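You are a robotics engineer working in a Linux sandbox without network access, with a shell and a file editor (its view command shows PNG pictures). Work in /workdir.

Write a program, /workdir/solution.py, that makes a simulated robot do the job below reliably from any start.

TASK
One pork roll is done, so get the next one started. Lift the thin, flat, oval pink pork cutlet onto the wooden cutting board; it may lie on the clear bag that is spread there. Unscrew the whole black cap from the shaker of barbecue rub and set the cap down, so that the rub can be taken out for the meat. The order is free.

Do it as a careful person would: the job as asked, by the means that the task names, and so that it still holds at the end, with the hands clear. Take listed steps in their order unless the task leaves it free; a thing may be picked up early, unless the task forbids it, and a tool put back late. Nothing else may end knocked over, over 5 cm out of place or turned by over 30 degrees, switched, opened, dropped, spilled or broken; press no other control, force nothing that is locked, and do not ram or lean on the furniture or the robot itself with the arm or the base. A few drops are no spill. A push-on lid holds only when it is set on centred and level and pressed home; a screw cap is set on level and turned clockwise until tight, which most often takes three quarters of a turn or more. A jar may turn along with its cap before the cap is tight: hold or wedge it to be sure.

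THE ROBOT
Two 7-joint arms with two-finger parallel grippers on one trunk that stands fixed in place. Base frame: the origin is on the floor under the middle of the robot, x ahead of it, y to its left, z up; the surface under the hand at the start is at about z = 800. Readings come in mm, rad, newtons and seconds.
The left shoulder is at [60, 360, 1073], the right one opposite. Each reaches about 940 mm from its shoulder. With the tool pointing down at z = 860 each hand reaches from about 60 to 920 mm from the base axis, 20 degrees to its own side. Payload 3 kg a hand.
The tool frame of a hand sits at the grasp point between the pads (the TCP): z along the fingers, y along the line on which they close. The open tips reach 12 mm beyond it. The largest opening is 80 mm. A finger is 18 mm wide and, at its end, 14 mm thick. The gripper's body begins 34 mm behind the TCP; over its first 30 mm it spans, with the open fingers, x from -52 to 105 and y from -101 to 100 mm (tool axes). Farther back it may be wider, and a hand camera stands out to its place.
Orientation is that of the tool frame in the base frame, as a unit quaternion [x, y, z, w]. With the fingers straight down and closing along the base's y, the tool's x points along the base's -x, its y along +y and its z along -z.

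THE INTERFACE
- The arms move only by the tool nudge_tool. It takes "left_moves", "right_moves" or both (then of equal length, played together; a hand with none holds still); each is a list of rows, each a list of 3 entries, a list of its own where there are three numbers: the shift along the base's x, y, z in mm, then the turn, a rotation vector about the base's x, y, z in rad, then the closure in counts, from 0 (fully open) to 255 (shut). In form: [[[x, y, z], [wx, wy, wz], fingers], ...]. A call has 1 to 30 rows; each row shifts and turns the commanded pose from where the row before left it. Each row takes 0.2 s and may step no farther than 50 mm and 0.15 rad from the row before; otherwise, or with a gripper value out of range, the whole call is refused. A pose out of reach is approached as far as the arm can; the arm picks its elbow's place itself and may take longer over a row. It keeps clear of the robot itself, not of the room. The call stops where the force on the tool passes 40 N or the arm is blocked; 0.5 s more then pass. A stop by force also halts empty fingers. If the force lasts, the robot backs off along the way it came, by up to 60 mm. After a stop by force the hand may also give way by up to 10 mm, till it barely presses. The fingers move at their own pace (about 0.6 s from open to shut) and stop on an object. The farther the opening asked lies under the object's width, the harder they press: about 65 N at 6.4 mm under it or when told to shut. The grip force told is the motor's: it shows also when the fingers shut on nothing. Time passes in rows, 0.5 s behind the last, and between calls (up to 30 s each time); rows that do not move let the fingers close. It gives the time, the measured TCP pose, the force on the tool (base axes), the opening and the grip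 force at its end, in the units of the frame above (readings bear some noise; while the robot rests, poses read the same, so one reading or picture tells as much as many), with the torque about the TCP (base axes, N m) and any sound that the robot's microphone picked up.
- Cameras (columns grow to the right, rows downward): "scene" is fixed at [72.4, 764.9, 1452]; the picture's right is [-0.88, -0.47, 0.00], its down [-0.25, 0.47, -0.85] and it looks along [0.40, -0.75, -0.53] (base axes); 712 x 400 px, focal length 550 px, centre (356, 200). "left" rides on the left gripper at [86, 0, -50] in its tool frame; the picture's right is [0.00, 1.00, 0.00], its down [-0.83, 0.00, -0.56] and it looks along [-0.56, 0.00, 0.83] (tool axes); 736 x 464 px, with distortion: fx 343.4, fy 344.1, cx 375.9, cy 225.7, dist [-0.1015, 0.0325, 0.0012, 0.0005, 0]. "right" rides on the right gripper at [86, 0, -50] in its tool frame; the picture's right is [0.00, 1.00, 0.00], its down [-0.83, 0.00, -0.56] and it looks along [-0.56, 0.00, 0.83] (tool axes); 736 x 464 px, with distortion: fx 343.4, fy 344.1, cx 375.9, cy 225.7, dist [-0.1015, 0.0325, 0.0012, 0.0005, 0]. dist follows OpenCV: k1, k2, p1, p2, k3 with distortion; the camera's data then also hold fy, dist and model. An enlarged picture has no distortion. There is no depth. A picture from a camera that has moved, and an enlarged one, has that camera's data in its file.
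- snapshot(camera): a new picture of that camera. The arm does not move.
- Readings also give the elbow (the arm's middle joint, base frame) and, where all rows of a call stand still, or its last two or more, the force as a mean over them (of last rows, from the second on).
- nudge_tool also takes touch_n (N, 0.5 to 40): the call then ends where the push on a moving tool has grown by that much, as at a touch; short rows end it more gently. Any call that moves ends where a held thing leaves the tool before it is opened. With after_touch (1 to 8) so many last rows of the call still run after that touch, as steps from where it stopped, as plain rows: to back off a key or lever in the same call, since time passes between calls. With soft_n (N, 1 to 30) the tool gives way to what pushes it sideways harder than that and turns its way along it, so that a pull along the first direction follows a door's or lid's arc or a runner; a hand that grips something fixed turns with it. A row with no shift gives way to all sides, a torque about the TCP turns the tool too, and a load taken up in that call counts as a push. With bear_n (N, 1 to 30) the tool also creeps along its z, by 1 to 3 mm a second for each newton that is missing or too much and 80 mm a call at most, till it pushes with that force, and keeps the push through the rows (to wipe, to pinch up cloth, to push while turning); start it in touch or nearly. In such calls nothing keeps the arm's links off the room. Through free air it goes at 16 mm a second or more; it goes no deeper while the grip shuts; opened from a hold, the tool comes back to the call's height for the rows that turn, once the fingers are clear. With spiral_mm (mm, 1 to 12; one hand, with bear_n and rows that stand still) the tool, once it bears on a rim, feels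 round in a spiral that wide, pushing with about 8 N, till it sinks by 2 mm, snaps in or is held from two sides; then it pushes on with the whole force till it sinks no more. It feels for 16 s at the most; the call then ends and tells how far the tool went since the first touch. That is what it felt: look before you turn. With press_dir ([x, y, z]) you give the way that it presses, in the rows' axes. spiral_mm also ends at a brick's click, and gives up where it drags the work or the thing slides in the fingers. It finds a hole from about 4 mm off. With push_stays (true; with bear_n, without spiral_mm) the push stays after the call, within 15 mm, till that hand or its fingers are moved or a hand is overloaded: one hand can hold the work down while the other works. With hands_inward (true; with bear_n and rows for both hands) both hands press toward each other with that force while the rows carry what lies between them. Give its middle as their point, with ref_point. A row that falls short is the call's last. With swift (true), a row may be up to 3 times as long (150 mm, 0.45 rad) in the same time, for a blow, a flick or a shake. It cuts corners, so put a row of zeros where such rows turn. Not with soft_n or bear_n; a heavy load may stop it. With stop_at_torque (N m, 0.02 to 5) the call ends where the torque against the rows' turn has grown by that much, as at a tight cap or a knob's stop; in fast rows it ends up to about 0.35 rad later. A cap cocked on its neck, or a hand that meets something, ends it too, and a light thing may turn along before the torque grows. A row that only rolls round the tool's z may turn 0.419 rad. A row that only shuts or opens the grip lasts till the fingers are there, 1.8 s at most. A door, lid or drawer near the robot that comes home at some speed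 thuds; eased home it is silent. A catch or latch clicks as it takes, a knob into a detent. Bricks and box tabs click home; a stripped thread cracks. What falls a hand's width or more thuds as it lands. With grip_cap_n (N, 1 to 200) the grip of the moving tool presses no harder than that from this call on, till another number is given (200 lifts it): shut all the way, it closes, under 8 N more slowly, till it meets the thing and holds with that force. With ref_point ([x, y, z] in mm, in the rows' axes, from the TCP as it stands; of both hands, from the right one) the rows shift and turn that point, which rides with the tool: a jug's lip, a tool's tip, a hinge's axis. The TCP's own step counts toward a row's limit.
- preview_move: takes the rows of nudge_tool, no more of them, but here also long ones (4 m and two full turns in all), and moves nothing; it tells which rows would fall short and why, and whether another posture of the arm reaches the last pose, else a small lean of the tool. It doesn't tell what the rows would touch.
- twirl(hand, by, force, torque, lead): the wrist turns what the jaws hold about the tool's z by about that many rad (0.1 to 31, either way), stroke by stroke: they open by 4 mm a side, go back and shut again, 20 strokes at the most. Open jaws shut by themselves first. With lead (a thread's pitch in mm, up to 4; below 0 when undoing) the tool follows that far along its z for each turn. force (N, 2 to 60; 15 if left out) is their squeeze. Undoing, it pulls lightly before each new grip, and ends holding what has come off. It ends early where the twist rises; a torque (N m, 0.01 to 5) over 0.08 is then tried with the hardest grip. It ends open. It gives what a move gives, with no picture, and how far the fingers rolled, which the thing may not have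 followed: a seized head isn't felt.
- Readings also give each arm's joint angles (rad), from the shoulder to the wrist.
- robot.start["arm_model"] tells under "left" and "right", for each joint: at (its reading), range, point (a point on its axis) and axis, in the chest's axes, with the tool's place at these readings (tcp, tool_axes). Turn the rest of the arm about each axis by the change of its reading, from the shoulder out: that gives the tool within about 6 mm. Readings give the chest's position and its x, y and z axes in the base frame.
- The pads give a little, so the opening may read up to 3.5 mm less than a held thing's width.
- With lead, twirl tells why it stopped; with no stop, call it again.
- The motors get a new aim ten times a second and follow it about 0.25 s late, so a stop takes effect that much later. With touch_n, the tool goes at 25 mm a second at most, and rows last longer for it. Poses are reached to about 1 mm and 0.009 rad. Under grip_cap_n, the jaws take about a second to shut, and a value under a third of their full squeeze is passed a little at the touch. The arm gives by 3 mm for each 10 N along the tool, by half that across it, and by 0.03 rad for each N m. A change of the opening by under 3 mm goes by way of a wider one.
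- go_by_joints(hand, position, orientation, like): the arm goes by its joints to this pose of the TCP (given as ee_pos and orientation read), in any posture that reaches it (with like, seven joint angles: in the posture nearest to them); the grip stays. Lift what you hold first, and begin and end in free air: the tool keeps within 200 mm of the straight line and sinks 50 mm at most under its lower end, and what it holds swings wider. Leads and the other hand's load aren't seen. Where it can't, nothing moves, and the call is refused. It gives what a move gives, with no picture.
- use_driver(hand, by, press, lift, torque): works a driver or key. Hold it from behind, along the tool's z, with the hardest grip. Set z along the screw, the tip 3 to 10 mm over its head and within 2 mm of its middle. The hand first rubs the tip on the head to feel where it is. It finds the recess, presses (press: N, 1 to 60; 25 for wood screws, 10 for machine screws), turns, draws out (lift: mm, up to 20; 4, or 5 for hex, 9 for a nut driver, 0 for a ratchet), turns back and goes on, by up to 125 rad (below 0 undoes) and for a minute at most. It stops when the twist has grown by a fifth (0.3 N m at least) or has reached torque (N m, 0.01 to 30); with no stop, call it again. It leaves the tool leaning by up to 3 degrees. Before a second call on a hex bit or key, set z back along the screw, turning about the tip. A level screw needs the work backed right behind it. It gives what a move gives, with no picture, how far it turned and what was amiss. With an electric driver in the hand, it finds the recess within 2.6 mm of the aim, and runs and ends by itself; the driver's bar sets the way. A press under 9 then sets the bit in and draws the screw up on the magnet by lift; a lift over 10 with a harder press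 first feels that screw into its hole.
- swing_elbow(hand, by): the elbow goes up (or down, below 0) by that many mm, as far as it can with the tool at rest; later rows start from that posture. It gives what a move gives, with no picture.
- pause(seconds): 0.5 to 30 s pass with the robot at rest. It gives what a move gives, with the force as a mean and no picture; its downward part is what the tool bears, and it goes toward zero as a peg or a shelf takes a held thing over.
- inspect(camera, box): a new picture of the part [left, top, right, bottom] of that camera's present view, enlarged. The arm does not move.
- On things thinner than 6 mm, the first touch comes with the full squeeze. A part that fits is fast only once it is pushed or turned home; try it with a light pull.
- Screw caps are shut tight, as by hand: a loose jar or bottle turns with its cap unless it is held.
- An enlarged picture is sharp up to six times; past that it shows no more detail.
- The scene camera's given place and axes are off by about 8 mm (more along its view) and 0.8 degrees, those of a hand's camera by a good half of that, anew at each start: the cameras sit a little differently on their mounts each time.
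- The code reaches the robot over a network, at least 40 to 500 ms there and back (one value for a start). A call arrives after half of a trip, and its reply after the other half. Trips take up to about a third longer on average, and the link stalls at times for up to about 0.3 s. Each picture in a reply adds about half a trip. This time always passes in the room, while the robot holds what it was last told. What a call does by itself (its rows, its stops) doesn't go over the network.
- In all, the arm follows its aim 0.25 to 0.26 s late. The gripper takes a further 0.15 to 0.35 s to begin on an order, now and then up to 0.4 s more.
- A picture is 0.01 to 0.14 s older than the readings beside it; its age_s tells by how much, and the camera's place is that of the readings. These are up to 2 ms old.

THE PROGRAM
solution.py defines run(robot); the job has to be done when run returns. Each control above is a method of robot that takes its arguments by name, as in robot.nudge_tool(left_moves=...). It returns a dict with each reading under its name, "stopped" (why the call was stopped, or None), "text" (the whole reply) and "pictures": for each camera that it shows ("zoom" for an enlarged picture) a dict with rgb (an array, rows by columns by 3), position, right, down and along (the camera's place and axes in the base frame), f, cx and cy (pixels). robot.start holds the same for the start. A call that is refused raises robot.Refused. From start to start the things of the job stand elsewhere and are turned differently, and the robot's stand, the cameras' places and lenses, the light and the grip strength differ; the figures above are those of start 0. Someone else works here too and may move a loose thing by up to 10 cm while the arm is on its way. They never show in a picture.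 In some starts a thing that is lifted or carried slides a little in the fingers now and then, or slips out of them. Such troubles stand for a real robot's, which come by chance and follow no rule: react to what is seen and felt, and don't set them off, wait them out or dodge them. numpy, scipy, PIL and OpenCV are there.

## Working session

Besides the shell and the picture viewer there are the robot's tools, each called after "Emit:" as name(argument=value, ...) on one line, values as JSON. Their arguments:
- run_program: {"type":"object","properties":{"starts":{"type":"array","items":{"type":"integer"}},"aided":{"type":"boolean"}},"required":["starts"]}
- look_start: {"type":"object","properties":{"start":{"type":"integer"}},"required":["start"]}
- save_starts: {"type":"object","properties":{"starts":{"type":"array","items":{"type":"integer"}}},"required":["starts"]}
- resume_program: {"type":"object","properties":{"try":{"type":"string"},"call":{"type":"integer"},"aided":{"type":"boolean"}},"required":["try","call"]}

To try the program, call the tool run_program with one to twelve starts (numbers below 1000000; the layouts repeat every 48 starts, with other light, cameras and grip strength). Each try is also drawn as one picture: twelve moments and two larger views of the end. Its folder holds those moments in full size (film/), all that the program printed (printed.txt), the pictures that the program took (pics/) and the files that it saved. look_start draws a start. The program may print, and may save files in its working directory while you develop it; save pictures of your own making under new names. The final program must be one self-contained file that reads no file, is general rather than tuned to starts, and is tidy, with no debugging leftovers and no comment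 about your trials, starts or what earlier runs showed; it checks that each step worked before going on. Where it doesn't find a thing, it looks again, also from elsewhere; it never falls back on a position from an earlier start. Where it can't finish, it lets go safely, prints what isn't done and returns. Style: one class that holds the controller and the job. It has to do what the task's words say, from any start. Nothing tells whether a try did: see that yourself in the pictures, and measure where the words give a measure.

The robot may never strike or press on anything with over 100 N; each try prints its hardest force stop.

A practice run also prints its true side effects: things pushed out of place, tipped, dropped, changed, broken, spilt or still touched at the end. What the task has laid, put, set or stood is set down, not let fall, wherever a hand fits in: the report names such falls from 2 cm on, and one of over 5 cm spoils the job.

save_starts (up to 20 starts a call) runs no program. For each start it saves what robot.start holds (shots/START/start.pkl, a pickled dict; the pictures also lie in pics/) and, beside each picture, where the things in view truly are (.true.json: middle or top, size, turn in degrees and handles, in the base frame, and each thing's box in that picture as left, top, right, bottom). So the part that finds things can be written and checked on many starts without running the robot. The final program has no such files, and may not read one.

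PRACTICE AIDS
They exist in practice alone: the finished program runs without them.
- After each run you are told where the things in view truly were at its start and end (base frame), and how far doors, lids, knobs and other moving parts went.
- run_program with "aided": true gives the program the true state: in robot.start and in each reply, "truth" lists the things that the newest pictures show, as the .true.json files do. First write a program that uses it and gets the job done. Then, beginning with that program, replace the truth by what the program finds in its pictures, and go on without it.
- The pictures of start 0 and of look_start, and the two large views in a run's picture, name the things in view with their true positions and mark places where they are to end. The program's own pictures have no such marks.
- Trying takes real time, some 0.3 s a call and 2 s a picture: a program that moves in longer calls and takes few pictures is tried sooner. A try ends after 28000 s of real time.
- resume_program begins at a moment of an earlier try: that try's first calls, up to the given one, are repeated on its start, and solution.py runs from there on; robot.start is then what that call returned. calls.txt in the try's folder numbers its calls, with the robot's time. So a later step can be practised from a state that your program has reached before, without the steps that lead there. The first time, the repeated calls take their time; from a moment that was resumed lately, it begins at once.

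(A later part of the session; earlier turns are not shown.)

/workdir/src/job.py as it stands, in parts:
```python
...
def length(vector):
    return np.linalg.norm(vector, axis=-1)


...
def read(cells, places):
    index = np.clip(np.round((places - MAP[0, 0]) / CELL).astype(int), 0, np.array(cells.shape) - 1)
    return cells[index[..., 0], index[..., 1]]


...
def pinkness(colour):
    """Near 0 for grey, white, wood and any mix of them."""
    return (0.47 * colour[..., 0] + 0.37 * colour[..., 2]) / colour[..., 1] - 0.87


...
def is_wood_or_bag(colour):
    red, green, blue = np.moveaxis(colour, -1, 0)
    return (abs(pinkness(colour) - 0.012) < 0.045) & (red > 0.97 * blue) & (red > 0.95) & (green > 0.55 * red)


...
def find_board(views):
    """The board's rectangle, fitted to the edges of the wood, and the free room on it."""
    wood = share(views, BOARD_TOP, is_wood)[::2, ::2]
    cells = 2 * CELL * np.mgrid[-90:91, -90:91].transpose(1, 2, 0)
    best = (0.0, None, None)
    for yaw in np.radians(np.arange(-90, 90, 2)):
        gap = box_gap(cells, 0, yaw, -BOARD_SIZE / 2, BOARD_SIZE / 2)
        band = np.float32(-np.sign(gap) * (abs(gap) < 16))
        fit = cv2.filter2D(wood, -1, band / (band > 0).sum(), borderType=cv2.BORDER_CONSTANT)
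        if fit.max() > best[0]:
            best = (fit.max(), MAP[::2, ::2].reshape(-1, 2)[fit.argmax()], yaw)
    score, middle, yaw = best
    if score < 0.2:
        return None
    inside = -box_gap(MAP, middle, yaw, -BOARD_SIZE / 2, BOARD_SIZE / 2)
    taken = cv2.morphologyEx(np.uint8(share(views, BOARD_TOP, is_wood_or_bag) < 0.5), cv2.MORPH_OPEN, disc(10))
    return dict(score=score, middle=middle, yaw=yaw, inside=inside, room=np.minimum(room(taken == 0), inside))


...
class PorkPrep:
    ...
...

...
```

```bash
        return self.state[hand + "_gripper_width"]

    def shoulder(self, hand):
        return np.add(self.model[hand]["point"][0], self.state["chest position"])[:2]

    def reaches(self, hand, place):
        distance = length(place - self.shoulder(hand))
        return (distance > REACH[0]) & (distance < REACH[1])

    def twist(self, hand, place, yaw):
        """How far the wrist is from the middle of its range at this yaw."""
        middle = bearing(np.asarray(place)[:2] - self.shoulder(hand)) - SIDE[hand] * np.pi / 4
        return (yaw - middle + np.pi) % (2 * np.pi) - np.pi

    def angles(self, hand):
        """The hand's yaw and pitch."""
        _, closing, fingers = Rotation.from_quat(self.state[hand + "_orientation"]).as_matrix().T
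        yaw = bearing(closing) - np.pi / 2
        return yaw, np.arctan2(-fingers[:2] @ unit(yaw), -fingers[2])

    def row(self, hand, shift=NONE, turn=NONE):
        return [[float(v) for v in shift], [float(v) for v in turn], round(255 * (1 - self.opening[hand] / OPEN))]

    def play(self, hand, rows, **options):
        """Runs rows; gives the reason if they were stopped."""
        for first in range(0, len(rows), 30):
            stopped = self.call("nudge_tool", **{hand + "_moves": rows[first:first + 30]}, **options)["stopped"]
            if stopped:
                return stopped
        return None

    def grip(self, hand, opening, rows=1, **options):
        self.opening[hand] = opening
        return self.play(hand, [self.row(hand)] * rows, **options)

    def move(self, hand, goal, yaw=None, pitch=0.0, step=45.0, **options):
        """Goes straight to a goal, turning to an attitude if one is given; gives the reason if stopped."""
        start = self.position(hand)
        first = last = np.array(self.angles(hand))
        if yaw is not None:
            swing = bearing(goal[:2] - self.shoulder(hand)) - bearing(start[:2] - self.shoulder(hand))
            last = np.array([first[0] + swing + self.twist(hand, goal, yaw) - self.twist(hand, start, first[0]), pitch])
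        count = int(max(length(goal - start) / step, length(last - first) / 0.13)) + 1
        poses = [attitude(*angles) for angles in np.linspace(first, last, count + 1)]
        if yaw is not None:
            poses[0] = Rotation.from_quat(self.state[hand + "_orientation"])
        turns = [(after * before.inv()).as_rotvec() for before, after in zip(poses, poses[1:])]
        return self.play(hand, [self.row(hand, (goal - start) / count, turn) for turn in turns], **options)

    def go(self, hand, goal, yaw=None, pitch=0.0, **options):
        """A move through free air, which has to arrive."""
        goal = np.array(goal, float)
        stopped = self.move(hand, goal, yaw, pitch, **options)
        if not stopped and length(self.position(hand) - goal) > 4:
            stopped = self.move(hand, goal, yaw, pitch, **options)
        if stopped or length(self.position(hand) - goal) > 10:
            raise RuntimeError(f"the {hand} hand did not get to {goal.round()} ({stopped or 'out of reach'})")

    def rise(self, hand, height=HOVER):
        if self.position(hand)[2] < height - 5:
            self.go(hand, at(self.position(hand), height))

    def swing(self, hand, goal, yaw, pitch, joints):
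        """Changes the arm's posture, high over the table."""
        self.call("go_by_joints", hand=hand, position=[float(v) for v in goal],
                  orientation=attitude(yaw, pitch).as_quat().tolist(), like=[float(v) for v in joints])

    def park(self, hand):
        """Takes the hand up and out to its own side, pointing down."""
        self.rise(hand)
        goal = (400, 520 * SIDE[hand], 1220)
        if self.angles(hand)[1] > 1:
            self.swing(hand, goal, 0.0, 0.0, self.upright[hand])
        else:
            self.go(hand, goal, 0.0)

    def pull(self, hand):
        """The steady upward force with which the hand pulls on what it holds."""
        return -self.state[hand + "_mean force"][2]

    # The arm's model

    def chain(self, hand, joints):
        """The TCP, the tool's axes, and each joint's place and axis at given joint angles."""
        model = self.model[hand]
        turns = Rotation.from_rotvec(np.array(model["axis"]) * (joints - model["at"])[:, None]).as_matrix()
        rotation, shift, points, axes = np.eye(3), np.array(self.state["chest position"]), [], []
        for turn, point, axis in zip(turns, np.array(model["point"]), np.array(model["axis"])):
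            points.append(rotation @ point + shift)
            axes.append(rotation @ axis)
            shift = shift + rotation @ (point - turn @ point)
            rotation = rotation @ turn
        return rotation @ model["tcp"] + shift, rotation @ np.array(model["tool_axes"]).T, np.array(points), np.array(axes)

    def posture(self, hand, goal, yaw, pitch, joints):
        """Joint angles near the given ones for a pose, and their margin to the limits (0 if there are none)."""
        low, high = np.array(self.model[hand]["range"]).T
        wanted = attitude(yaw, pitch).as_matrix()
        for _ in range(60):
            tcp, rotation, points, axes = self.chain(hand, joints)
            error = np.r_[(goal - tcp) / 300, Rotation.from_matrix(wanted @ rotation.T).as_rotvec()]
            if length(error) < 2e-3:
                return joints, np.minimum(joints - low, high - joints).min()
            jacobian = np.vstack([np.cross(axes, tcp - points).T / 300, axes.T])
            change = jacobian.T @ np.linalg.solve(jacobian @ jacobian.T + 1e-3 * np.eye(6), error)
            joints = np.clip(joints + change * min(1, 0.5 / abs(change).max()), low, high)
        return joints, 0.0

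    # Looking

    def look(self, hand):
        """A picture from a hand's camera, its colours scaled so that the table reads 1, 1, 1."""
        view = dict(self.call("snapshot", camera=hand)["pictures"][hand], opening=self.width(hand))
        view["position"] = np.array(view["position"], float)
        view["colour"] = cv2.GaussianBlur(np.float32(view["rgb"]) + 2, (0, 0), 0.7)
        colour, seen = sample(view, MAP[70:260:3, ::3], TABLE)
        light = colour[seen].mean(-1)
        tint = colour[seen] / light[:, None]
        grey = (light > 50) & (light < 205)
        if hand not in self.cast:
            self.cast[hand] = np.median(tint[grey & (np.ptp(tint, axis=1) < 0.25)], 0)
        grey &= abs(tint - self.cast[hand]).max(1) < 0.035
        view["colour"] /= np.float32(self.cast[hand] * (np.median(light[grey]) if grey.sum() > 50 else 120))
        return view

    def survey(self, stations):
        """Pictures of the table from both hands at each of the stations."""
        views = []
        for hand in SIDE:
            self.rise(hand)
        for left, right, pitch in stations:
            goals = {"left": left, "right": right}
            for hand in sorted(SIDE, key=lambda h: SIDE[h] * (self.position(h)[1] - goals[h][1])):
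                self.go(hand, goals[hand], 0.0, pitch)
            views += [self.look(hand) for hand in SIDE]
        return views

    def search(self, name, find, views):
        """Finds a thing in the views, adding views from elsewhere until it shows."""
        found = find(views)
        for station in SPARE_STATIONS + STATIONS + FAR_STATIONS:
            if found is not None:
                break
            views += self.survey([station])
            found = find(views[-4:])
        if found is None:
            raise RuntimeError(f"the {name} was not found")
        return found

    # The cutlet

    def move_cutlet(self):
        views = self.survey(STATIONS + FAR_STATIONS)
        board = self.search("cutting board", find_board, views)
        shaker = find_shaker(views)
        cutlet = self.search("cutlet", lambda some: find_cutlet(some, board), views)
        for _ in range(8):
            if read(board["inside"], cutlet["outline"]).min() > 5:
                return
            self.meat_places.append(cutlet["place"])
            hand, spot, yaw, height = self.plan_carry(cutlet, board, shaker)
            self.park(OTHER[hand])
            self.go(hand, at(cutlet["place"], HOVER), yaw)
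            views = [self.look(hand)]
            nearby = find_shaker(views)
            if nearby is not None and (shaker is None or length(nearby - shaker) > 15):
                shaker = nearby
                continue
            if self.pinch(hand, cutlet["place"], board):
                self.carry(hand, spot, height)
            self.grip(hand, PINCH_OPENING)
            self.rise(hand)
            self.grip(hand, OPEN)
            cutlet = self.search("cutlet", lambda some: find_cutlet(some, board), [self.look(hand)])
        if read(board["inside"], cutlet["outline"]).min() <= 5:
            raise RuntimeError("it could not be picked up and carried")

    def plan_carry(self, cutlet, board, shaker):
        """The hand, a free spot on the board, a yaw that keeps the hand off the shaker, and the height to carry at."""
        plans = []
        for hand in SIDE:
            distance = length(MAP - self.shoulder(hand))
            merit = np.minimum(board["room"], 110) - 0.15 * distance - 1000 * ~self.reaches(hand, MAP)
            spot = MAP.reshape(-1, 2)[merit.argmax()].astype(float)
            if read(board["room"], spot) < 55 or not self.reaches(hand, cutlet["place"]):
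                continue
            way = np.linspace(cutlet["place"], spot, 30)
            for turn in np.radians(np.arange(0, 360, 10)):
                yaw = cutlet["axis"] + turn
                twist = max(abs(self.twist(hand, place, yaw)) for place in (way[0], way[-1]))
                gaps = np.full(len(way), 100.0) if shaker is None else hand_gap(shaker, way, yaw) - CAP_RADIUS
                if twist < 2.6 and gaps[0] > 12:
                    cost = (60 * abs(np.sin(turn)) + 4 * max(0, 35 - gaps[0]) + 150 * (gaps.min() < 12) + 5 * twist
                            - merit.max())
                    plans.append((cost, hand, spot, yaw, CARRY if gaps.min() >= 12 else HOVER))
        if not plans:
            raise RuntimeError("no hand can take it to a free place on the board")
        return min(plans, key=lambda plan: plan[0])[1:]

    def pinch(self, hand, place, board):
        """Presses on the cutlet's middle, gathers a fold and lifts it; tells whether it came along."""
        for height in (TABLE + 200, TABLE + 135):
            self.go(hand, at(place, height))
            cutlet = find_cutlet([self.look(hand)], board)
            if cutlet is None or length(cutlet["place"] - place) > 20:
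                return False
            place = cutlet["place"]
        self.opening[hand] = PINCH_OPENING
        base = BOARD_TOP if read(board["inside"], place) > -45 else TABLE
        self.go(hand, at(place, base + 42), step=30)
        self.move(hand, at(place, TABLE + 10), step=5, touch_n=3)
        self.grip(hand, PINCH_OPENING, 3, bear_n=30)
        for _ in range(3):
            self.grip(hand, 0, 4, bear_n=30, grip_cap_n=25)
            if self.width(hand) < 1.6:
                break
        if self.move(hand, at(place, CARRY), step=10):
            return False
        return self.holds_cutlet(hand)

    def holds_cutlet(self, hand):
        self.look(hand)
        return True

    def carry(self, hand, spot, height):
        """Takes the cutlet over the spot and lowers it until it lies; ends early if it slips out."""
        here = self.position(hand)
        for goal in (at(here, height), at(spot, height), at(spot, CARRY)):
            if length(goal - self.position(hand)) > 5 and self.move(hand, goal, step=25):
                return
        self.move(hand, at(spot, BOARD_TOP + 20), step=5, touch_n=4)

    # The cap

    def remove_cap(self):
        for _ in range(5):
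            views = self.survey(STATIONS)
            shaker = self.search("shaker", find_shaker, views)
            bare = share(views, TABLE, is_table) > 0.3
            holder, heading, joints = self.plan_hold(shaker, bare)
            turner = OTHER[holder]
            shaker = self.hold_shaker(holder, shaker, heading, joints)
            if shaker is not None:
                break
            self.release_shaker(holder)
        else:
            raise RuntimeError("the shaker could not be taken hold of")
        spot, yaw = self.plan_set_down(turner, shaker, heading, bare)
        self.unscrew(turner, shaker, heading)
        self.set_cap_down(turner, spot, yaw)
        self.park(turner)
        self.release_shaker(holder)

    def hold_place(self, shaker, heading, back=0.0, height=HOLD):
        """The holding hand's TCP; the heading points from the shaker to its wrist."""
        return at(shaker + (back + 3) * unit(heading), height)

    def plan_hold(self, shaker, bare):
        """The hand that holds the shaker, and from where: over bare table, with room in both arms' joints."""
        things = cv2.morphologyEx(np.uint8(~bare), cv2.MORPH_OPEN, disc(10)) > 0
        things &= (length(MAP - shaker) > 45) & (MAP[..., 0] > shaker[0] - 20)
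        points = MAP[things] if things.any() else MAP[0, :1]
        plans = []
        for holder, side in SIDE.items():
            turner = OTHER[holder]
            for heading in side * np.radians(np.arange(25, 125, 7.5)):
                if not self.reaches(turner, shaker) or abs(self.twist(turner, shaker, heading)) > 2.2:
                    continue
                seed = ELBOW_OUT if side > 0 else ELBOW_OUT * MIRROR
                low, margin = self.posture(holder, self.hold_place(shaker, heading), heading, HOLD_PITCH, seed)
                high, spare = self.posture(holder, self.hold_place(shaker, heading, 150, HOVER), heading, HOLD_PITCH, low)
                wrist = self.chain(holder, low)[2][4]
                if min(margin, spare) < 0.08 or wrist[2] < TABLE + 75:
                    continue
                gap = min(box_gap(points, shaker, heading, (0, -55), (290, 55)).min(),
                          box_gap(points, shaker, heading, (35, -102), (150, 102)).min(),
                          length(points - wrist[:2] - 25 * unit(heading)).min() - 80)
                plans.append((min(gap, 30) + 100 * min(margin, spare, 0.5), holder, heading, high, gap, margin, spare))
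        if not plans:
            raise RuntimeError("the two hands cannot both reach the shaker")
        return max(plans, key=lambda plan: plan[0])[1:4]

    def hold_shaker(self, holder, shaker, heading, joints):
        """Grips the shaker from the side while the other hand watches; gives its place, or None if it has moved."""
        turner = OTHER[holder]
        self.park(turner)
        self.swing(holder, self.hold_place(shaker, heading, 150, HOVER), heading, HOLD_PITCH, joints)
        # Seen from opposite sides, the errors of the camera's mount cancel.
        middle = heading - np.clip(self.twist(turner, shaker, heading), -3, 3) + np.clip(self.twist(turner, shaker, heading), -1, 1)
        sightings = []
        for yaw in (middle - np.pi / 2, middle + np.pi / 2, heading):
            self.go(turner, at(shaker, HOVER), yaw)
            sightings.append(fit_cap(self.look(turner), shaker))
        if any(place is None or length(place - sightings[0]) > 28 for place in sightings):
            return None
        shaker = (sightings[0] + sightings[1]) / 2
        error = sightings[2] - shaker
        for back, height, options in ((70, HOLD + 110, {}), (45, HOLD + 25, {"step": 25}), (45, HOLD, {"touch_n": 6}),
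                                      (0, HOLD, {"touch_n": 6})):
            if self.move(holder, self.hold_place(shaker, heading, back, height), heading, HOLD_PITCH, **options):
                return None
            place = fit_cap(self.look(turner), shaker + error)
            if place is None or length(place - error - shaker) > 5:
                return None
        self.grip(holder, 0, grip_cap_n=200)
        place = fit_cap(self.look(turner), shaker + error)
        if place is None or abs(self.width(holder) - 2 * CAP_RADIUS) > 7:
            return None
        return place - error

    def unscrew(self, turner, shaker, heading):
        """Turns the cap stroke by stroke until a light pull meets nothing, and lifts it off the neck."""
        self.go(turner, at(shaker, CAP_FOOT + 70), heading - STROKE / 2, step=25)
        self.go(turner, at(shaker, CAP_FOOT + CAP_GRIP), step=10, touch_n=8)
        for _ in range(16):
            self.grip(turner, 0, grip_cap_n=200)
            if abs(self.width(turner) - 2 * CAP_RADIUS) > 7:
                raise RuntimeError("the fingers did not close on the cap")
            self.play(turner, [self.row(turner, (0, 0, THREAD_RISE / 4), (0, 0, STROKE / 4))] * 4)
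            seated = self.position(turner)
            self.play(turner, [self.row(turner, (0, 0, 3))] + [self.row(turner)] * 3)
            if self.pull(turner) > 2.2:
                self.play(turner, [self.row(turner, (0, 0, -3))])
            elif self.move(turner, seated + (0, 0, 28), step=5, touch_n=6):
                self.move(turner, seated)
            else:
                return
            self.grip(turner, 70)
            self.play(turner, [self.row(turner, turn=(0, 0, -STROKE / 4))] * 4)
        raise RuntimeError("the cap did not come free")

    def plan_set_down(self, turner, shaker, heading, bare):
        """A spot of bare table for the cap, and a yaw that keeps the hand off the shaker and its holder."""
        clear = room(bare)
        holder = shaker + np.mgrid[35:300:20, -100:101:20].reshape(2, -1).T @ np.array([unit(heading), unit(heading + np.pi / 2)])
        fingers = shaker + 55 * unit(np.linspace(0, 2 * np.pi, 16))
        obstacles = np.vstack([holder, fingers])
        plans = []
        for angle in np.radians(np.arange(0, 360, 15)):
            for distance in (130, 160, 190, 220):
                spot = shaker + distance * unit(angle)
                if not self.reaches(turner, spot) or read(clear, spot) < 40:
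                    continue
                meat = min([length(spot - place) for place in self.meat_places], default=200)
                merit = (min(read(clear, spot), 90) - 0.25 * distance - 0.5 * max(0, 110 - meat)
                         - 2 * max(0, min(shaker[0], 400) - spot[0]))
                for yaw in heading + np.radians([0, -30, 30, -60, 60]):
                    if abs(self.twist(turner, spot, yaw)) < 2.6 and hand_gap(obstacles, spot, yaw).min() > 12:
                        plans.append((merit - 10 * abs(yaw - heading), spot, yaw))
        if not plans:
            raise RuntimeError("there is no free place to set the cap down")
        return max(plans, key=lambda plan: plan[0])[1:]

    def set_cap_down(self, turner, spot, yaw):
        height = self.position(turner)[2] + 20
        self.go(turner, at(self.position(turner), height))
        self.go(turner, at(spot, height), yaw, step=25)
        self.go(turner, at(spot, TABLE + CAP_GRIP + 22), step=25)
        self.move(turner, at(spot, TABLE + 12), step=4, touch_n=3)
        self.grip(turner, OPEN)
        self.rise(turner)
        if fit_cap(self.look(turner), spot, TABLE) is None:
            raise RuntimeError("the cap is not seen where it was set down")

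    def release_shaker(self, holder):
        """Opens the level hand, draws it back and up, and parks it."""
        self.grip(holder, OPEN)
        back = at(unit(self.angles(holder)[0]), 0)
        if self.position(holder)[2] < HOLD + 60:
            self.go(holder, self.position(holder) + 45 * back + (0, 0, 8), step=15)
            self.go(holder, at(self.position(holder) + 70 * back, HOVER), step=30)
        self.park(holder)

    # The job

    def let_go(self):
        """Sets down what a hand still carries, opens both hands and takes them clear."""
        for hand in sorted(SIDE, key=lambda h: self.angles(h)[1]):
            try:
                if self.angles(hand)[1] > 1:
                    self.release_shaker(hand)
                    continue
                if self.opening[hand] == 0:
                    self.move(hand, at(self.position(hand), TABLE + 14), step=5, touch_n=3)
                self.grip(hand, OPEN)
                self.park(hand)
            except (RuntimeError, self.robot.Refused) as trouble:
                print(f"The {hand} hand is not clear: {trouble}.")

    def work(self):
        for step, name in ((self.move_cutlet, "laying the cutlet on the board"), (self.remove_cap, "taking the cap off")):
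            try:
                step()
                print(f"Done: {name}.")
            except (RuntimeError, self.robot.Refused) as trouble:
                print(f"Not done: {name}; {trouble}.")
                self.let_go()


def run(robot):
    PorkPrep(robot).work()
E
cat > src/debug.py <<'E'


import json as _json, time as _time
np.set_printoptions(precision=1, suppress=True, linewidth=170)
_LOG = []
def _fmt(v):
    if isinstance(v, dict): return {k: _fmt(x) for k, x in v.items() if np.size(x) < 4}
    if isinstance(v, (tuple, list)): return [_fmt(x) for x in v]
    if isinstance(v, np.ndarray): return np.round(v.astype(float), 2 if v.size == 7 else 1).tolist() if v.size < 9 else '..'
    if isinstance(v, (float, np.floating)): return round(float(v), 2)
    return v
def _say(*a):
    with open('trace.txt', 'a') as f: print(*a, file=f)
def _wrap_fn(name):
    f = globals()[name]
    def g(*a, **k):
        r = f(*a, **k); _say('  ', name, '->', _fmt(r)); return r
    globals()[name] = g
for _n in ('find_cutlet', 'find_board', 'find_shaker', 'fit_cap', 'find_cap'):
    if _n in globals(): _wrap_fn(_n)
def _wrap_m(name):
    f = getattr(PorkPrep, name)
    def g(self, *a, **k):
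        _say('>', name); r = f(self, *a, **k); _say('<', name, _fmt(r)); return r
    setattr(PorkPrep, name, g)
for _n in ('plan_carry', 'pinch', 'carry', 'plan_hold', 'hold_shaker', 'unscrew', 'plan_set_down', 'set_cap_down', 'release_shaker', 'let_go', 'holds_cutlet', 'recover_cap'):
    if hasattr(PorkPrep, _n): _wrap_m(_n)
_call = PorkPrep.call
_T = {}; _N = [0]
def _c(self, control, **k):
    r = _call(self, control, **k); s = self.state; _N[0] += 1
    h = k.get('hand') or k.get('camera') or ('left' if 'left_moves' in k else 'right')
    t = r.get('truth') or []
    t = t.get('things', []) if isinstance(t, dict) else t
    for x in t:
        c = x.get('centre')
        if c and x['name'] in _T and np.linalg.norm(np.subtract(c, _T[x['name']]['centre'])) > 1.5: _say('   TRUTH', x['name'], _T[x['name']]['centre'], '->', c, x.get('yaw'), x.get('tilt'), x.get('top_z'))
        if c: _T[x['name']] = x
    if control == 'snapshot':
        _LOG.append(dict(call=_N[0], hand=h, opening=self.width(h), tcp=s[h + '_ee_pos'], truth={n: _T[n] for n in _T if any(w in n for w in ('cutlet', 'cap', 'shaker', 'board', 'bag'))}))
        _json.dump(_LOG, open('log.json', 'w')); _say(_N[0], 'snap', h)
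    elif h in SIDE:
        o = {a: b for a, b in k.items() if not a.endswith('_moves') and a not in ('hand', 'position', 'orientation', 'like')}
        q = np.array(s[h + '_joint angles']); lo, hi = np.array(self.model[h]['range']).T
        _say(_N[0], s['clock'], control[:5], h, s[h + '_ee_pos'], np.degrees(self.angles(h)), 'w', s[h + '_gripper_width'], 'g', s[h + '_grip_force'], 'F', r.get(h + '_mean force') or s[h + '_contact_force'], 'Mz', s[h + '_moment'][2], 'mg', round(np.minimum(q - lo, hi - q).min(), 2), o or '', (r['stopped'] or '')[-60:])
    return r
PorkPrep.call = _c
E
cat > build.sh <<'E'
#!/bin/bash
cd /workdir; if [ "$1" = final ]; then cp src/job.py solution.py; else cat src/job.py src/debug.py $@ > solution.py; fi; python3 -c "import ast;ast.parse(open('solution.py').read())"
E
chmod +x build.sh; ./build.sh
cat > off.py <<'E'
import sys,pickle,json,glob,time; sys.path.insert(0,'/workdir/src')
import job; from job import *
from tools_rect import load
from tools_mont import mont
np.set_printoptions(precision=2,suppress=True,linewidth=200)
class Fake:
    Refused=ValueError
    def __init__(s,n=0): s.start=pickle.load(open(f'/workdir/shots/{n}/start.pkl','rb')); s.file=None
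    def snapshot(s,camera): return {'pictures':{camera:load(s.file)},camera+'_gripper_width':s.w}
def view(P,f,w=80):
    P.robot.file=f; P.robot.w=w; return P.look('left' if 'left' in f else 'right')
E
cat > t4.py <<'E'
from off import *; from tools_set import dataset
print(attitude(.3,.2).as_matrix(), Rotation.from_rotvec([0,0,.3]).as_matrix()@Rotation.from_rotvec([0,.2,0]).as_matrix()@np.diag([-1,1,-1]))
D=dataset(); ims=[]
for s in sorted({d['start'] for d in D}):
    P=PorkPrep(Fake(s)); ds=[d for d in D if d['start']==s]; V=[view(P,d['file']) for d in ds]; T=ds[0]['truth']
    c=np.array(T['pounded pork cutlet']['centre'][:2]); k=np.array(T['black sifter cap']['centre'][:2])
    t=time.time(); b=find_board(V[:3]); t1=time.time(); cu=find_cutlet(V[:3],b); t2=time.time(); sh=find_shaker(V[:4]); t3=time.time()
    bare=share(V[:3],TABLE,is_table)>.3
    print(s,'board',round(b['score'],2),b['middle']-c,np.degrees(b['yaw']).round(),'room',b['room'].max().round(),'cut',cu['place']-c,round(cu['score'],2),'sh',None if sh is None else sh-k,[ (fit_cap(v,k+5)-k) for v in V[4:]],np.diff([t,t1,t2,t3]))
    h,spot,yaw,z=P.plan_carry(cu,b,k); print('   carry',h,spot-c,read(b['room'],spot).round(),np.degrees(yaw).round(),z)
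    bare|=length(MAP-c)<90
    t=time.time(); h,hd,q=P.plan_hold(k,bare); P.meat_places=[c]; sp,y=P.plan_set_down(OTHER[h],k,hd,bare); print('   hold',h,np.degrees(hd).round(),q,'cap',sp-k,np.degrees(y).round(),time.time()-t)
    im=np.dstack([bare*120,np.clip(b['room']*2,0,255),share(V[:3],BOARD_TOP,is_wood)*255]).astype('u1').copy()
    for p in (spot,sp,k): cv2.circle(im,tuple(((p-MAP[0,0])/CELL).astype(int)[::-1].tolist()),8,(255,255,255),2)
    ims.append(im)
mont(ims,'v/a.png',3,640)
E
python3 t4.py
```

```text
[[-0.94 -0.3  -0.19]
 [-0.29  0.96 -0.06]
 [ 0.2  -0.   -0.98]] [[-0.94 -0.3  -0.19]
 [-0.29  0.96 -0.06]
 [ 0.2   0.   -0.98]]
1 board 0.28 [441.  76.] -4.0 room 84.0 cut [ 3.17 -6.51] 1.0 sh [ 0. -2.] [array([-0.25, -2.5 ]), array([ 2.  , -1.25]), array([0.75, 1.  ])] [3.23 0.16 0.81]
   carry left [253. -20.] 84.0 270.0 886.0
   hold left 25.0 [ 0.16  0.17 -0.14  2.19  0.56  2.15  0.37] cap [ 110.   -190.53] 25.0 0.6279079914093018
2 board 0.28 [365. 170.] -90.0 room 151.0 cut [ 5.03 -3.68] 1.0 sh [ 4. -5.] [array([-0.25, -2.75]), array([ 3.25, -0.25]), array([0.5, 3. ])] [2.89 0.19 0.84]
   carry left [283. 104.] 111.0 271.0 886.0
   hold left 48.0 [ 0.07  0.12 -0.15  2.28  0.84  1.99  0.52] cap [   0. -130.] 78.0 1.3629364967346191
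6 board 0.3 [439.  74.] -2.0 room 157.0 cut [  2.53 -10.09] 1.0 sh [ 0. -1.] [array([ 0. , -2.5]), array([3., 1.]), array([-0.25,  3.75])] [2.85 0.14 0.75]
   carry left [281. 102.] 110.0 220.0 886.0
   hold right -63.0 [-0.18 -0.04  0.39  2.51  1.29  1.66  0.65] cap [ 80.   138.56] -63.0 1.2211835384368896
9 board 0.31 [437.  80.] -2.0 room 72.0 cut [-0.05  2.33] 1.0 sh [-5. -7.] [array([2.  , 3.75]), array([-3.5,  1. ]), array([-1.  , -4.25])] [2.84 0.15 0.84]
   carry left [245. 142.] 72.0 221.0 886.0
   hold right -32.0 [-0.19  0.21  0.3   2.16  0.74  2.02  0.55] cap [ 41.41 154.55] -63.0 1.1818270683288574
12 board 0.28 [361. 164.] 88.0 room 69.0 cut [-8.07 -3.99] 1.0 sh [-4. 12.] [array([-0.75,  6.25]), array([-6. , -0.5]), array([ 0.5 , -5.75])] [2.8  0.15 0.78]
   carry left [231.  40.] 66.0 231.0 886.0
   hold left 78.0 [-0.19 -0.1  -0.44  2.55  0.77  1.93  0.5 ] cap [   0. -130.] 78.0 0.716632604598999
17 board 0.24 [369. 160.] 86.0 room 151.0 cut [-2.4 -4.4] 1.0 sh [-1.  2.] [array([-1.25, -5.  ]), array([ 5.25, -0.5 ]), array([0.25, 6.  ])] [2.84 0.17 0.76]
   carry left [283. 104.] 110.0 271.0 886.0
   hold left 100.0 [ 0.05 -0.07  0.02  2.54  1.69  1.32  0.67] cap [ -65.   -112.58] 70.0 1.2090165615081787
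19 board 0.31 [437.  84.] -2.0 room 108.0 cut [-3.71 -7.82] 1.0 sh [-4.  3.] [array([-3.  , -0.25]), array([-0.25, -3.5 ]), array([ 3.  , -0.75])] [2.85 0.2  0.86]
   carry left [275.   6.] 108.0 271.0 886.0
   hold left 92.0 [-0.15 -0.06 -0.26  2.53  1.2   1.69  0.63] cap [ -65.   -112.58] 63.0 1.630626916885376
22 board 0.29 [443.  82.] -2.0 room 148.0 cut [5.17 3.52] 1.0 sh [3. 1.] [array([ 0.  , -9.25]), array([8.5, 0. ]), array([-1. ,  9.5])] [2.87 0.16 0.76]
   carry left [285. 110.] 110.0 270.0 886.0
   hold left 55.0 [0.27 0.07 0.2  2.37 1.37 1.56 0.69] cap [ 113.14 -113.14] 85.0 1.164910078048706
24 board 0.33 [441.  84.] -2.0 room 155.0 cut [-0.39 -4.28] 1.0 sh [342. 749.] [array([-0.25,  3.25]), array([-4.  , -1.75]), array([ 1.  , -5.25])] [2.77 0.14 0.75]
   carry left [283. 114.] 110.0 270.0 886.0
   hold left 92.0 [ 0.32 -0.14  0.4   2.6   2.16  1.06  0.59] cap [  -0. -160.] 92.0 1.50575590133667
27 board 0.29 [369. 164.] 88.0 room 150.0 cut [ 2.96 -4.55] 1.0 sh [3. 1.] [array([-6.5,  1.5]), array([-2.25, -5.5 ]), array([ 5.25, -1.25])] [2.84 0.16 0.75]
   carry left [283.   8.] 110.0 270.0 886.0
   hold right -63.0 [-0.14 -0.07  0.53  2.53  1.44  1.56  0.66] cap [ 80.   138.56] -63.0 1.3984355926513672
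```

View /workdir/v/a.png

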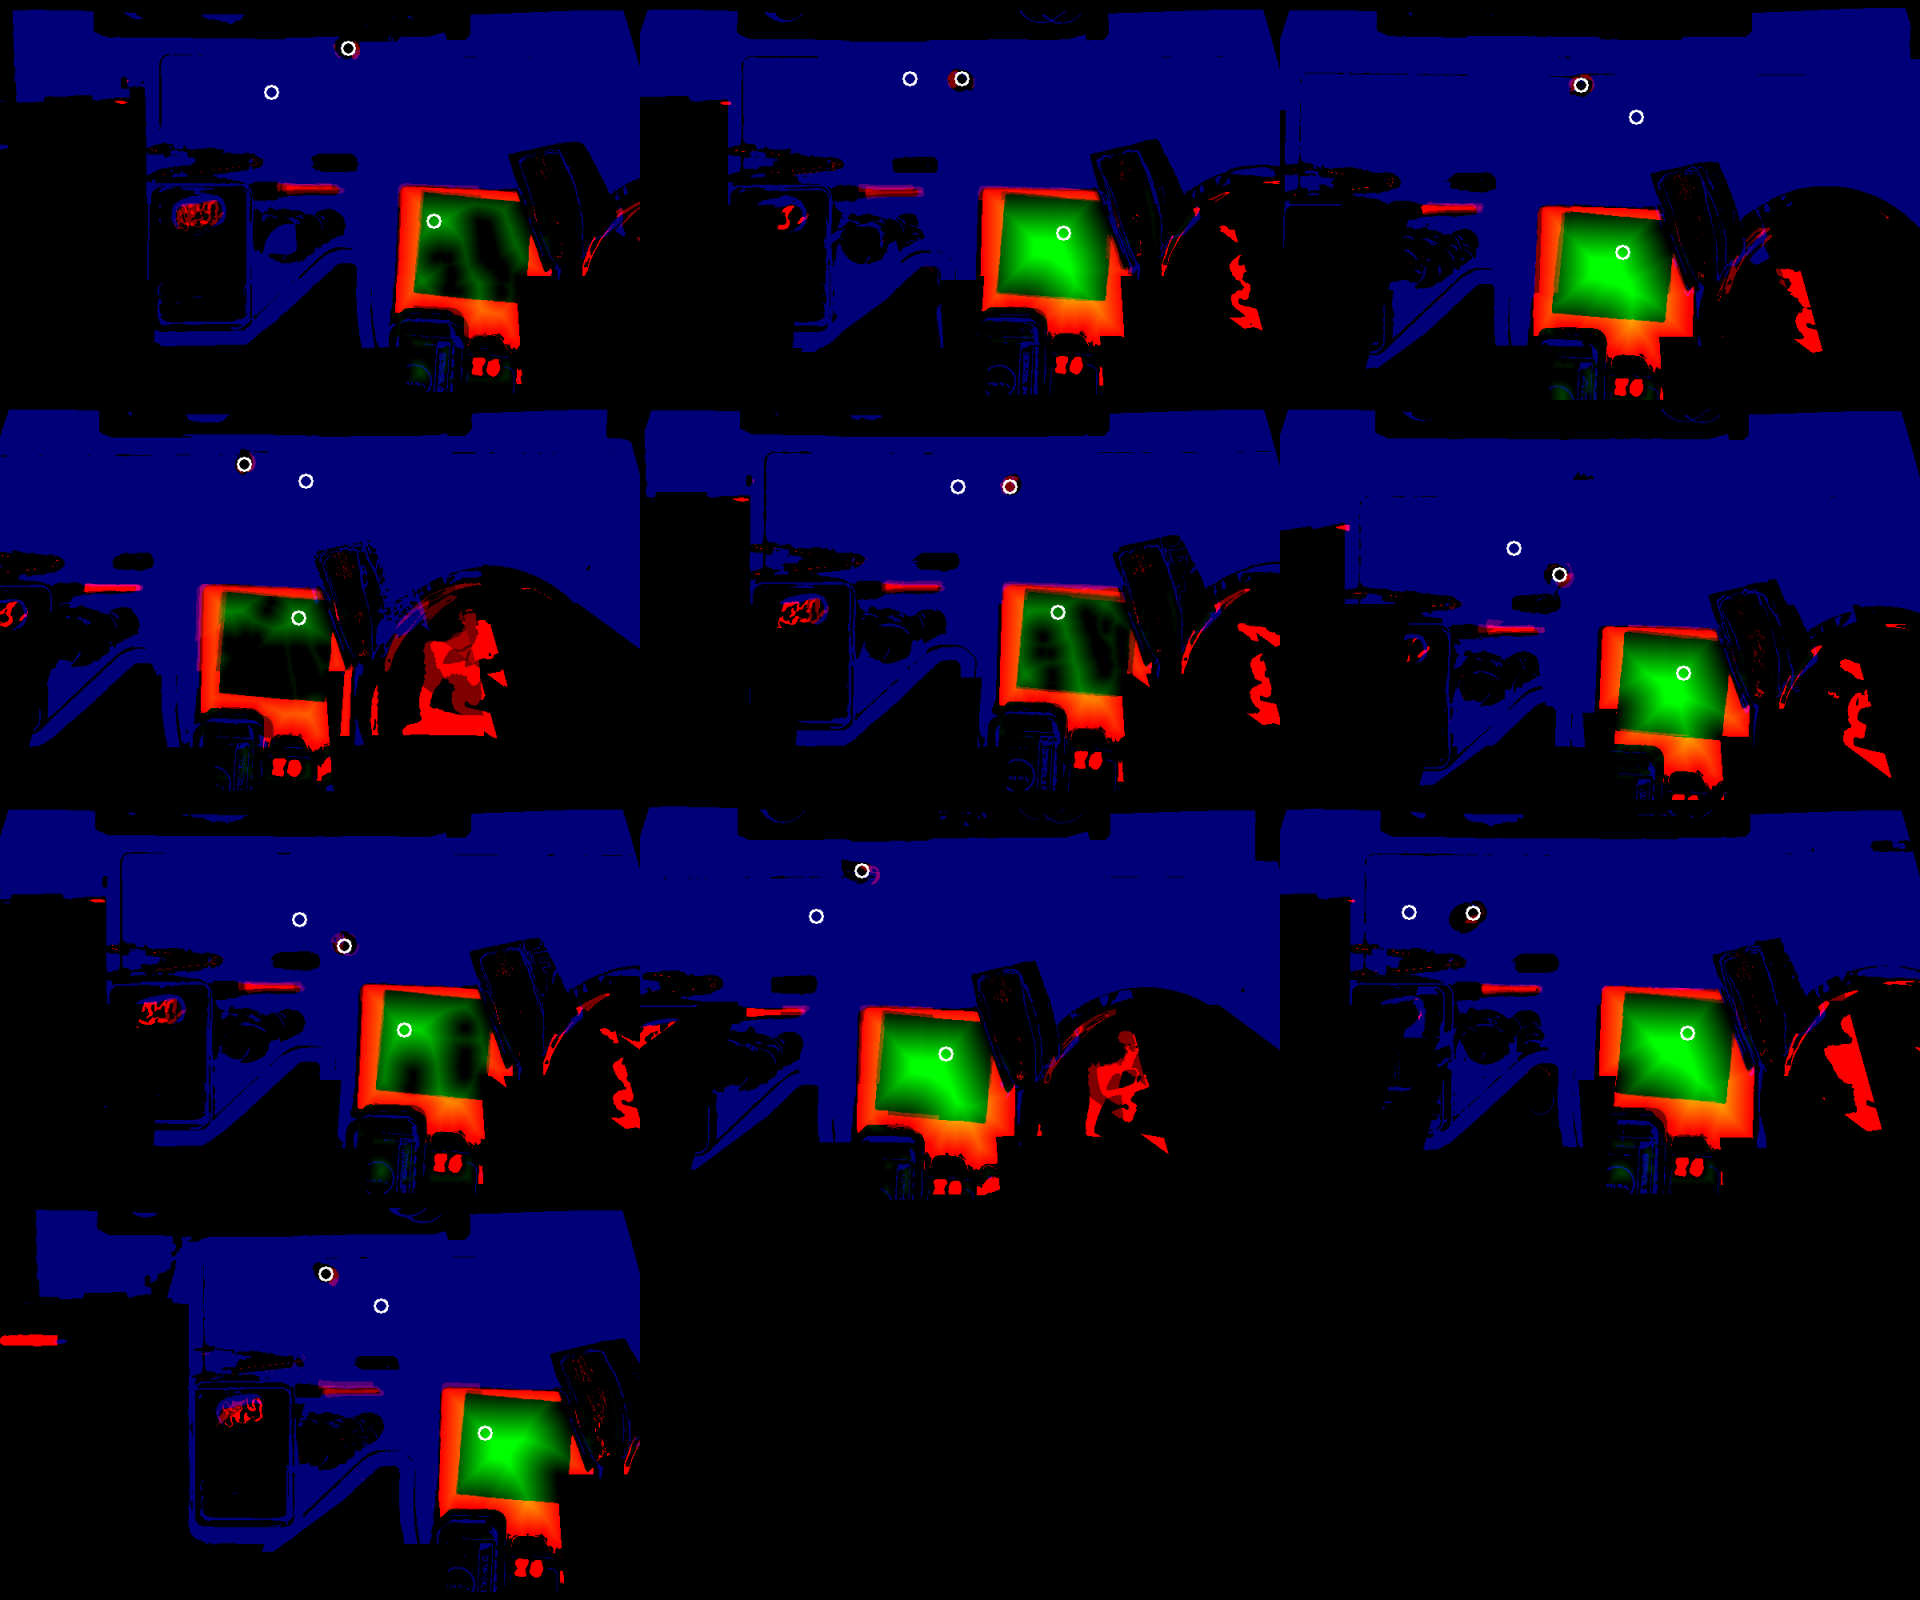

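```bash
cd /workdir && python3 - <<'E'
s=open('src/job.py').read()
s=s.replace("""    return (abs(pinkness(colour) - 0.012) < 0.045) & (red > 0.97 * blue) & (red > 0.95) & (green > 0.55 * red)
""","""    glare = colour.min(-1) > 1.5
    return glare | (abs(pinkness(colour) - 0.012) < 0.045) & (red > 0.97 * blue) & (red > 0.95) & (green > 0.55 * red)
""")
s=s.replace("""        band = np.float32(-np.sign(gap) * (abs(gap) < 16))
        fit = cv2.filter2D(wood, -1, band / (band > 0).sum(), borderType=cv2.BORDER_CONSTANT)
""","""        edges = -np.sign(gap) * (abs(gap) < 16)
        pattern = edges / (edges > 0).sum() + 0.5 * (gap < 0) / (gap < 0).sum()
        fit = cv2.filter2D(wood, -1, np.float32(pattern), borderType=cv2.BORDER_CONSTANT)
""")
s=s.replace("""                meat = min([length(spot - place) for place in self.meat_places], default=200)
                merit = (min(read(clear, spot), 90) - 0.25 * distance - 0.5 * max(0, 110 - meat)
                         - 2 * max(0, min(shaker[0], 400) - spot[0]))
""","""                meat = min([length(spot - place) for place in self.meat_places], default=200)
                merit = min(read(clear, spot), 90) + 0.5 * min(meat, 110) + min(spot[0] - nearest, 50) - 0.25 * distance
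""")
s=s.replace("""                if not self.reaches(turner, spot) or read(clear, spot) < 40:""","""                if not self.reaches(turner, spot) or read(clear, spot) < 40 or spot[0] < nearest - 1:""")
s=s.replace("""        obstacles = np.vstack([holder, fingers])
""","""        obstacles = np.vstack([holder, fingers])
        nearest = min(place[0] for place in [shaker] + self.meat_places)        # the table surely comes this near
""")
open('src/job.py','w').write(s)
E
./build.sh; python3 t4.py | grep board
```

```text
1 board 0.38 [441.  76.] -4.0 room 150.0 cut [ 3.17 -6.51] 1.0 sh [ 0. -2.] [array([-0.25, -2.5 ]), array([ 2.  , -1.25]), array([0.75, 1.  ])] [3.02 0.17 0.83]
2 board 0.38 [365. 170.] -90.0 room 151.0 cut [ 5.03 -3.68] 1.0 sh [ 4. -5.] [array([-0.25, -2.75]), array([ 3.25, -0.25]), array([0.5, 3. ])] [2.89 0.18 0.75]
6 board 0.42 [439.  74.] -2.0 room 160.0 cut [  2.53 -10.09] 1.0 sh [ 0. -1.] [array([ 0. , -2.5]), array([3., 1.]), array([-0.25,  3.75])] [2.88 0.14 0.75]
9 board 0.43 [437.  80.] -2.0 room 153.0 cut [-0.05  2.33] 1.0 sh [-5. -7.] [array([2.  , 3.75]), array([-3.5,  1. ]), array([-1.  , -4.25])] [2.88 0.15 0.73]
12 board 0.38 [361. 164.] 88.0 room 148.0 cut [-8.07 -3.99] 1.0 sh [-4. 12.] [array([-0.75,  6.25]), array([-6. , -0.5]), array([ 0.5 , -5.75])] [2.92 0.16 0.79]
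17 board 0.34 [369. 160.] 86.0 room 151.0 cut [-2.4 -4.4] 1.0 sh [-1.  2.] [array([-1.25, -5.  ]), array([ 5.25, -0.5 ]), array([0.25, 6.  ])] [2.9  0.17 0.8 ]
19 board 0.41 [437.  84.] -2.0 room 157.0 cut [-3.71 -7.82] 1.0 sh [-4.  3.] [array([-3.  , -0.25]), array([-0.25, -3.5 ]), array([ 3.  , -0.75])] [2.92 0.17 0.77]
22 board 0.42 [443.  82.] -2.0 room 148.0 cut [5.17 3.52] 1.0 sh [3. 1.] [array([ 0.  , -9.25]), array([8.5, 0. ]), array([-1. ,  9.5])] [2.88 0.16 0.79]
24 board 0.45 [441.  84.] -2.0 room 155.0 cut [-0.39 -4.28] 1.0 sh [342. 749.] [array([-0.25,  3.25]), array([-4.  , -1.75]), array([ 1.  , -5.25])] [2.86 0.15 0.77]
27 board 0.39 [445.  84.] -2.0 room 150.0 cut [ 2.96 -4.55] 1.0 sh [3. 1.] [array([-6.5,  1.5]), array([-2.25, -5.5 ]), array([ 5.25, -1.25])] [2.86 0.16 0.75]
```

Emit:
run_program(starts=[5], aided=true)

```text
start 5: the program ran to its end; ended at 161 s after 101 calls; force stops 0; side effects: none; picture: runs/014_start5/film.png
truly, at the start (base frame, mm): pounded pork cutlet middle [399.0, 204.0, 804.0]; cutting board top [840.0, 287.0, 820.0], turned -90.0 degrees; barbecue rub shaker middle [350.0, -11.0, 865.0], turned -25.0 degrees; shaker flap middle [355.0, -16.0, 947.0], turned to 62.0 degrees (shut 0.0, open 130.0); black sifter cap middle [350.0, -11.0, 925.0], turned -25.0 degrees; sauce flip lid middle [659.0, -80.0, 991.0], turned to -0.0 degrees (shut 0.0, open 150.0); button middle [505.0, -30.0, 817.0], slid to -0.0 (shut 0.0, open 2.0); probe thermometer middle [505.0, -115.0, 808.0], turned -90.0 degrees; barbecue sauce bottle middle [660.0, -80.0, 893.0], turned -90.0 degrees; pastry brush middle [575.0, -160.0, 806.0], turned -90.0 degrees; slab of sliced bacon middle [604.0, 474.0, 826.0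]; bacon wrapper middle [596.0, 498.0, 818.0]; steel sauce bowl middle [690.0, -185.0, 826.0], turned -90.0 degrees; clear zip bag middle [716.0, 287.0, 820.0]; tongs middle [518.0, -386.0, 815.0], turned -90.0 degrees
truly, at the end (base frame, mm): pounded pork cutlet middle [682.0, 317.0, 824.0]; cutting board top [840.0, 287.0, 820.0], turned -90.0 degrees; barbecue rub shaker middle [350.0, -11.0, 865.0], turned -25.0 degrees; tongs middle [518.0, -386.0, 815.0], turned -90.0 degrees; slab of sliced bacon middle [604.0, 474.0, 826.0]; bacon wrapper middle [596.0, 498.0, 818.0]
truly, parts that move: shaker flap turns from 0 (shut) to 130 (open) degrees: 62 at the start, 61.9 to 62 on the way, 61.9 at the end; sauce flip lid turns from 0 (shut) to 150 (open) degrees: -0 at the start, -0 to -0 on the way, -0 at the end; button slides from 0 (shut) to 2 (open) mm: -0 at the start, -0 to -0 on the way, -0 at the end
Done: laying the cutlet on the board.
Not done: taking the cap off; the cap is not seen where it was set down.
```

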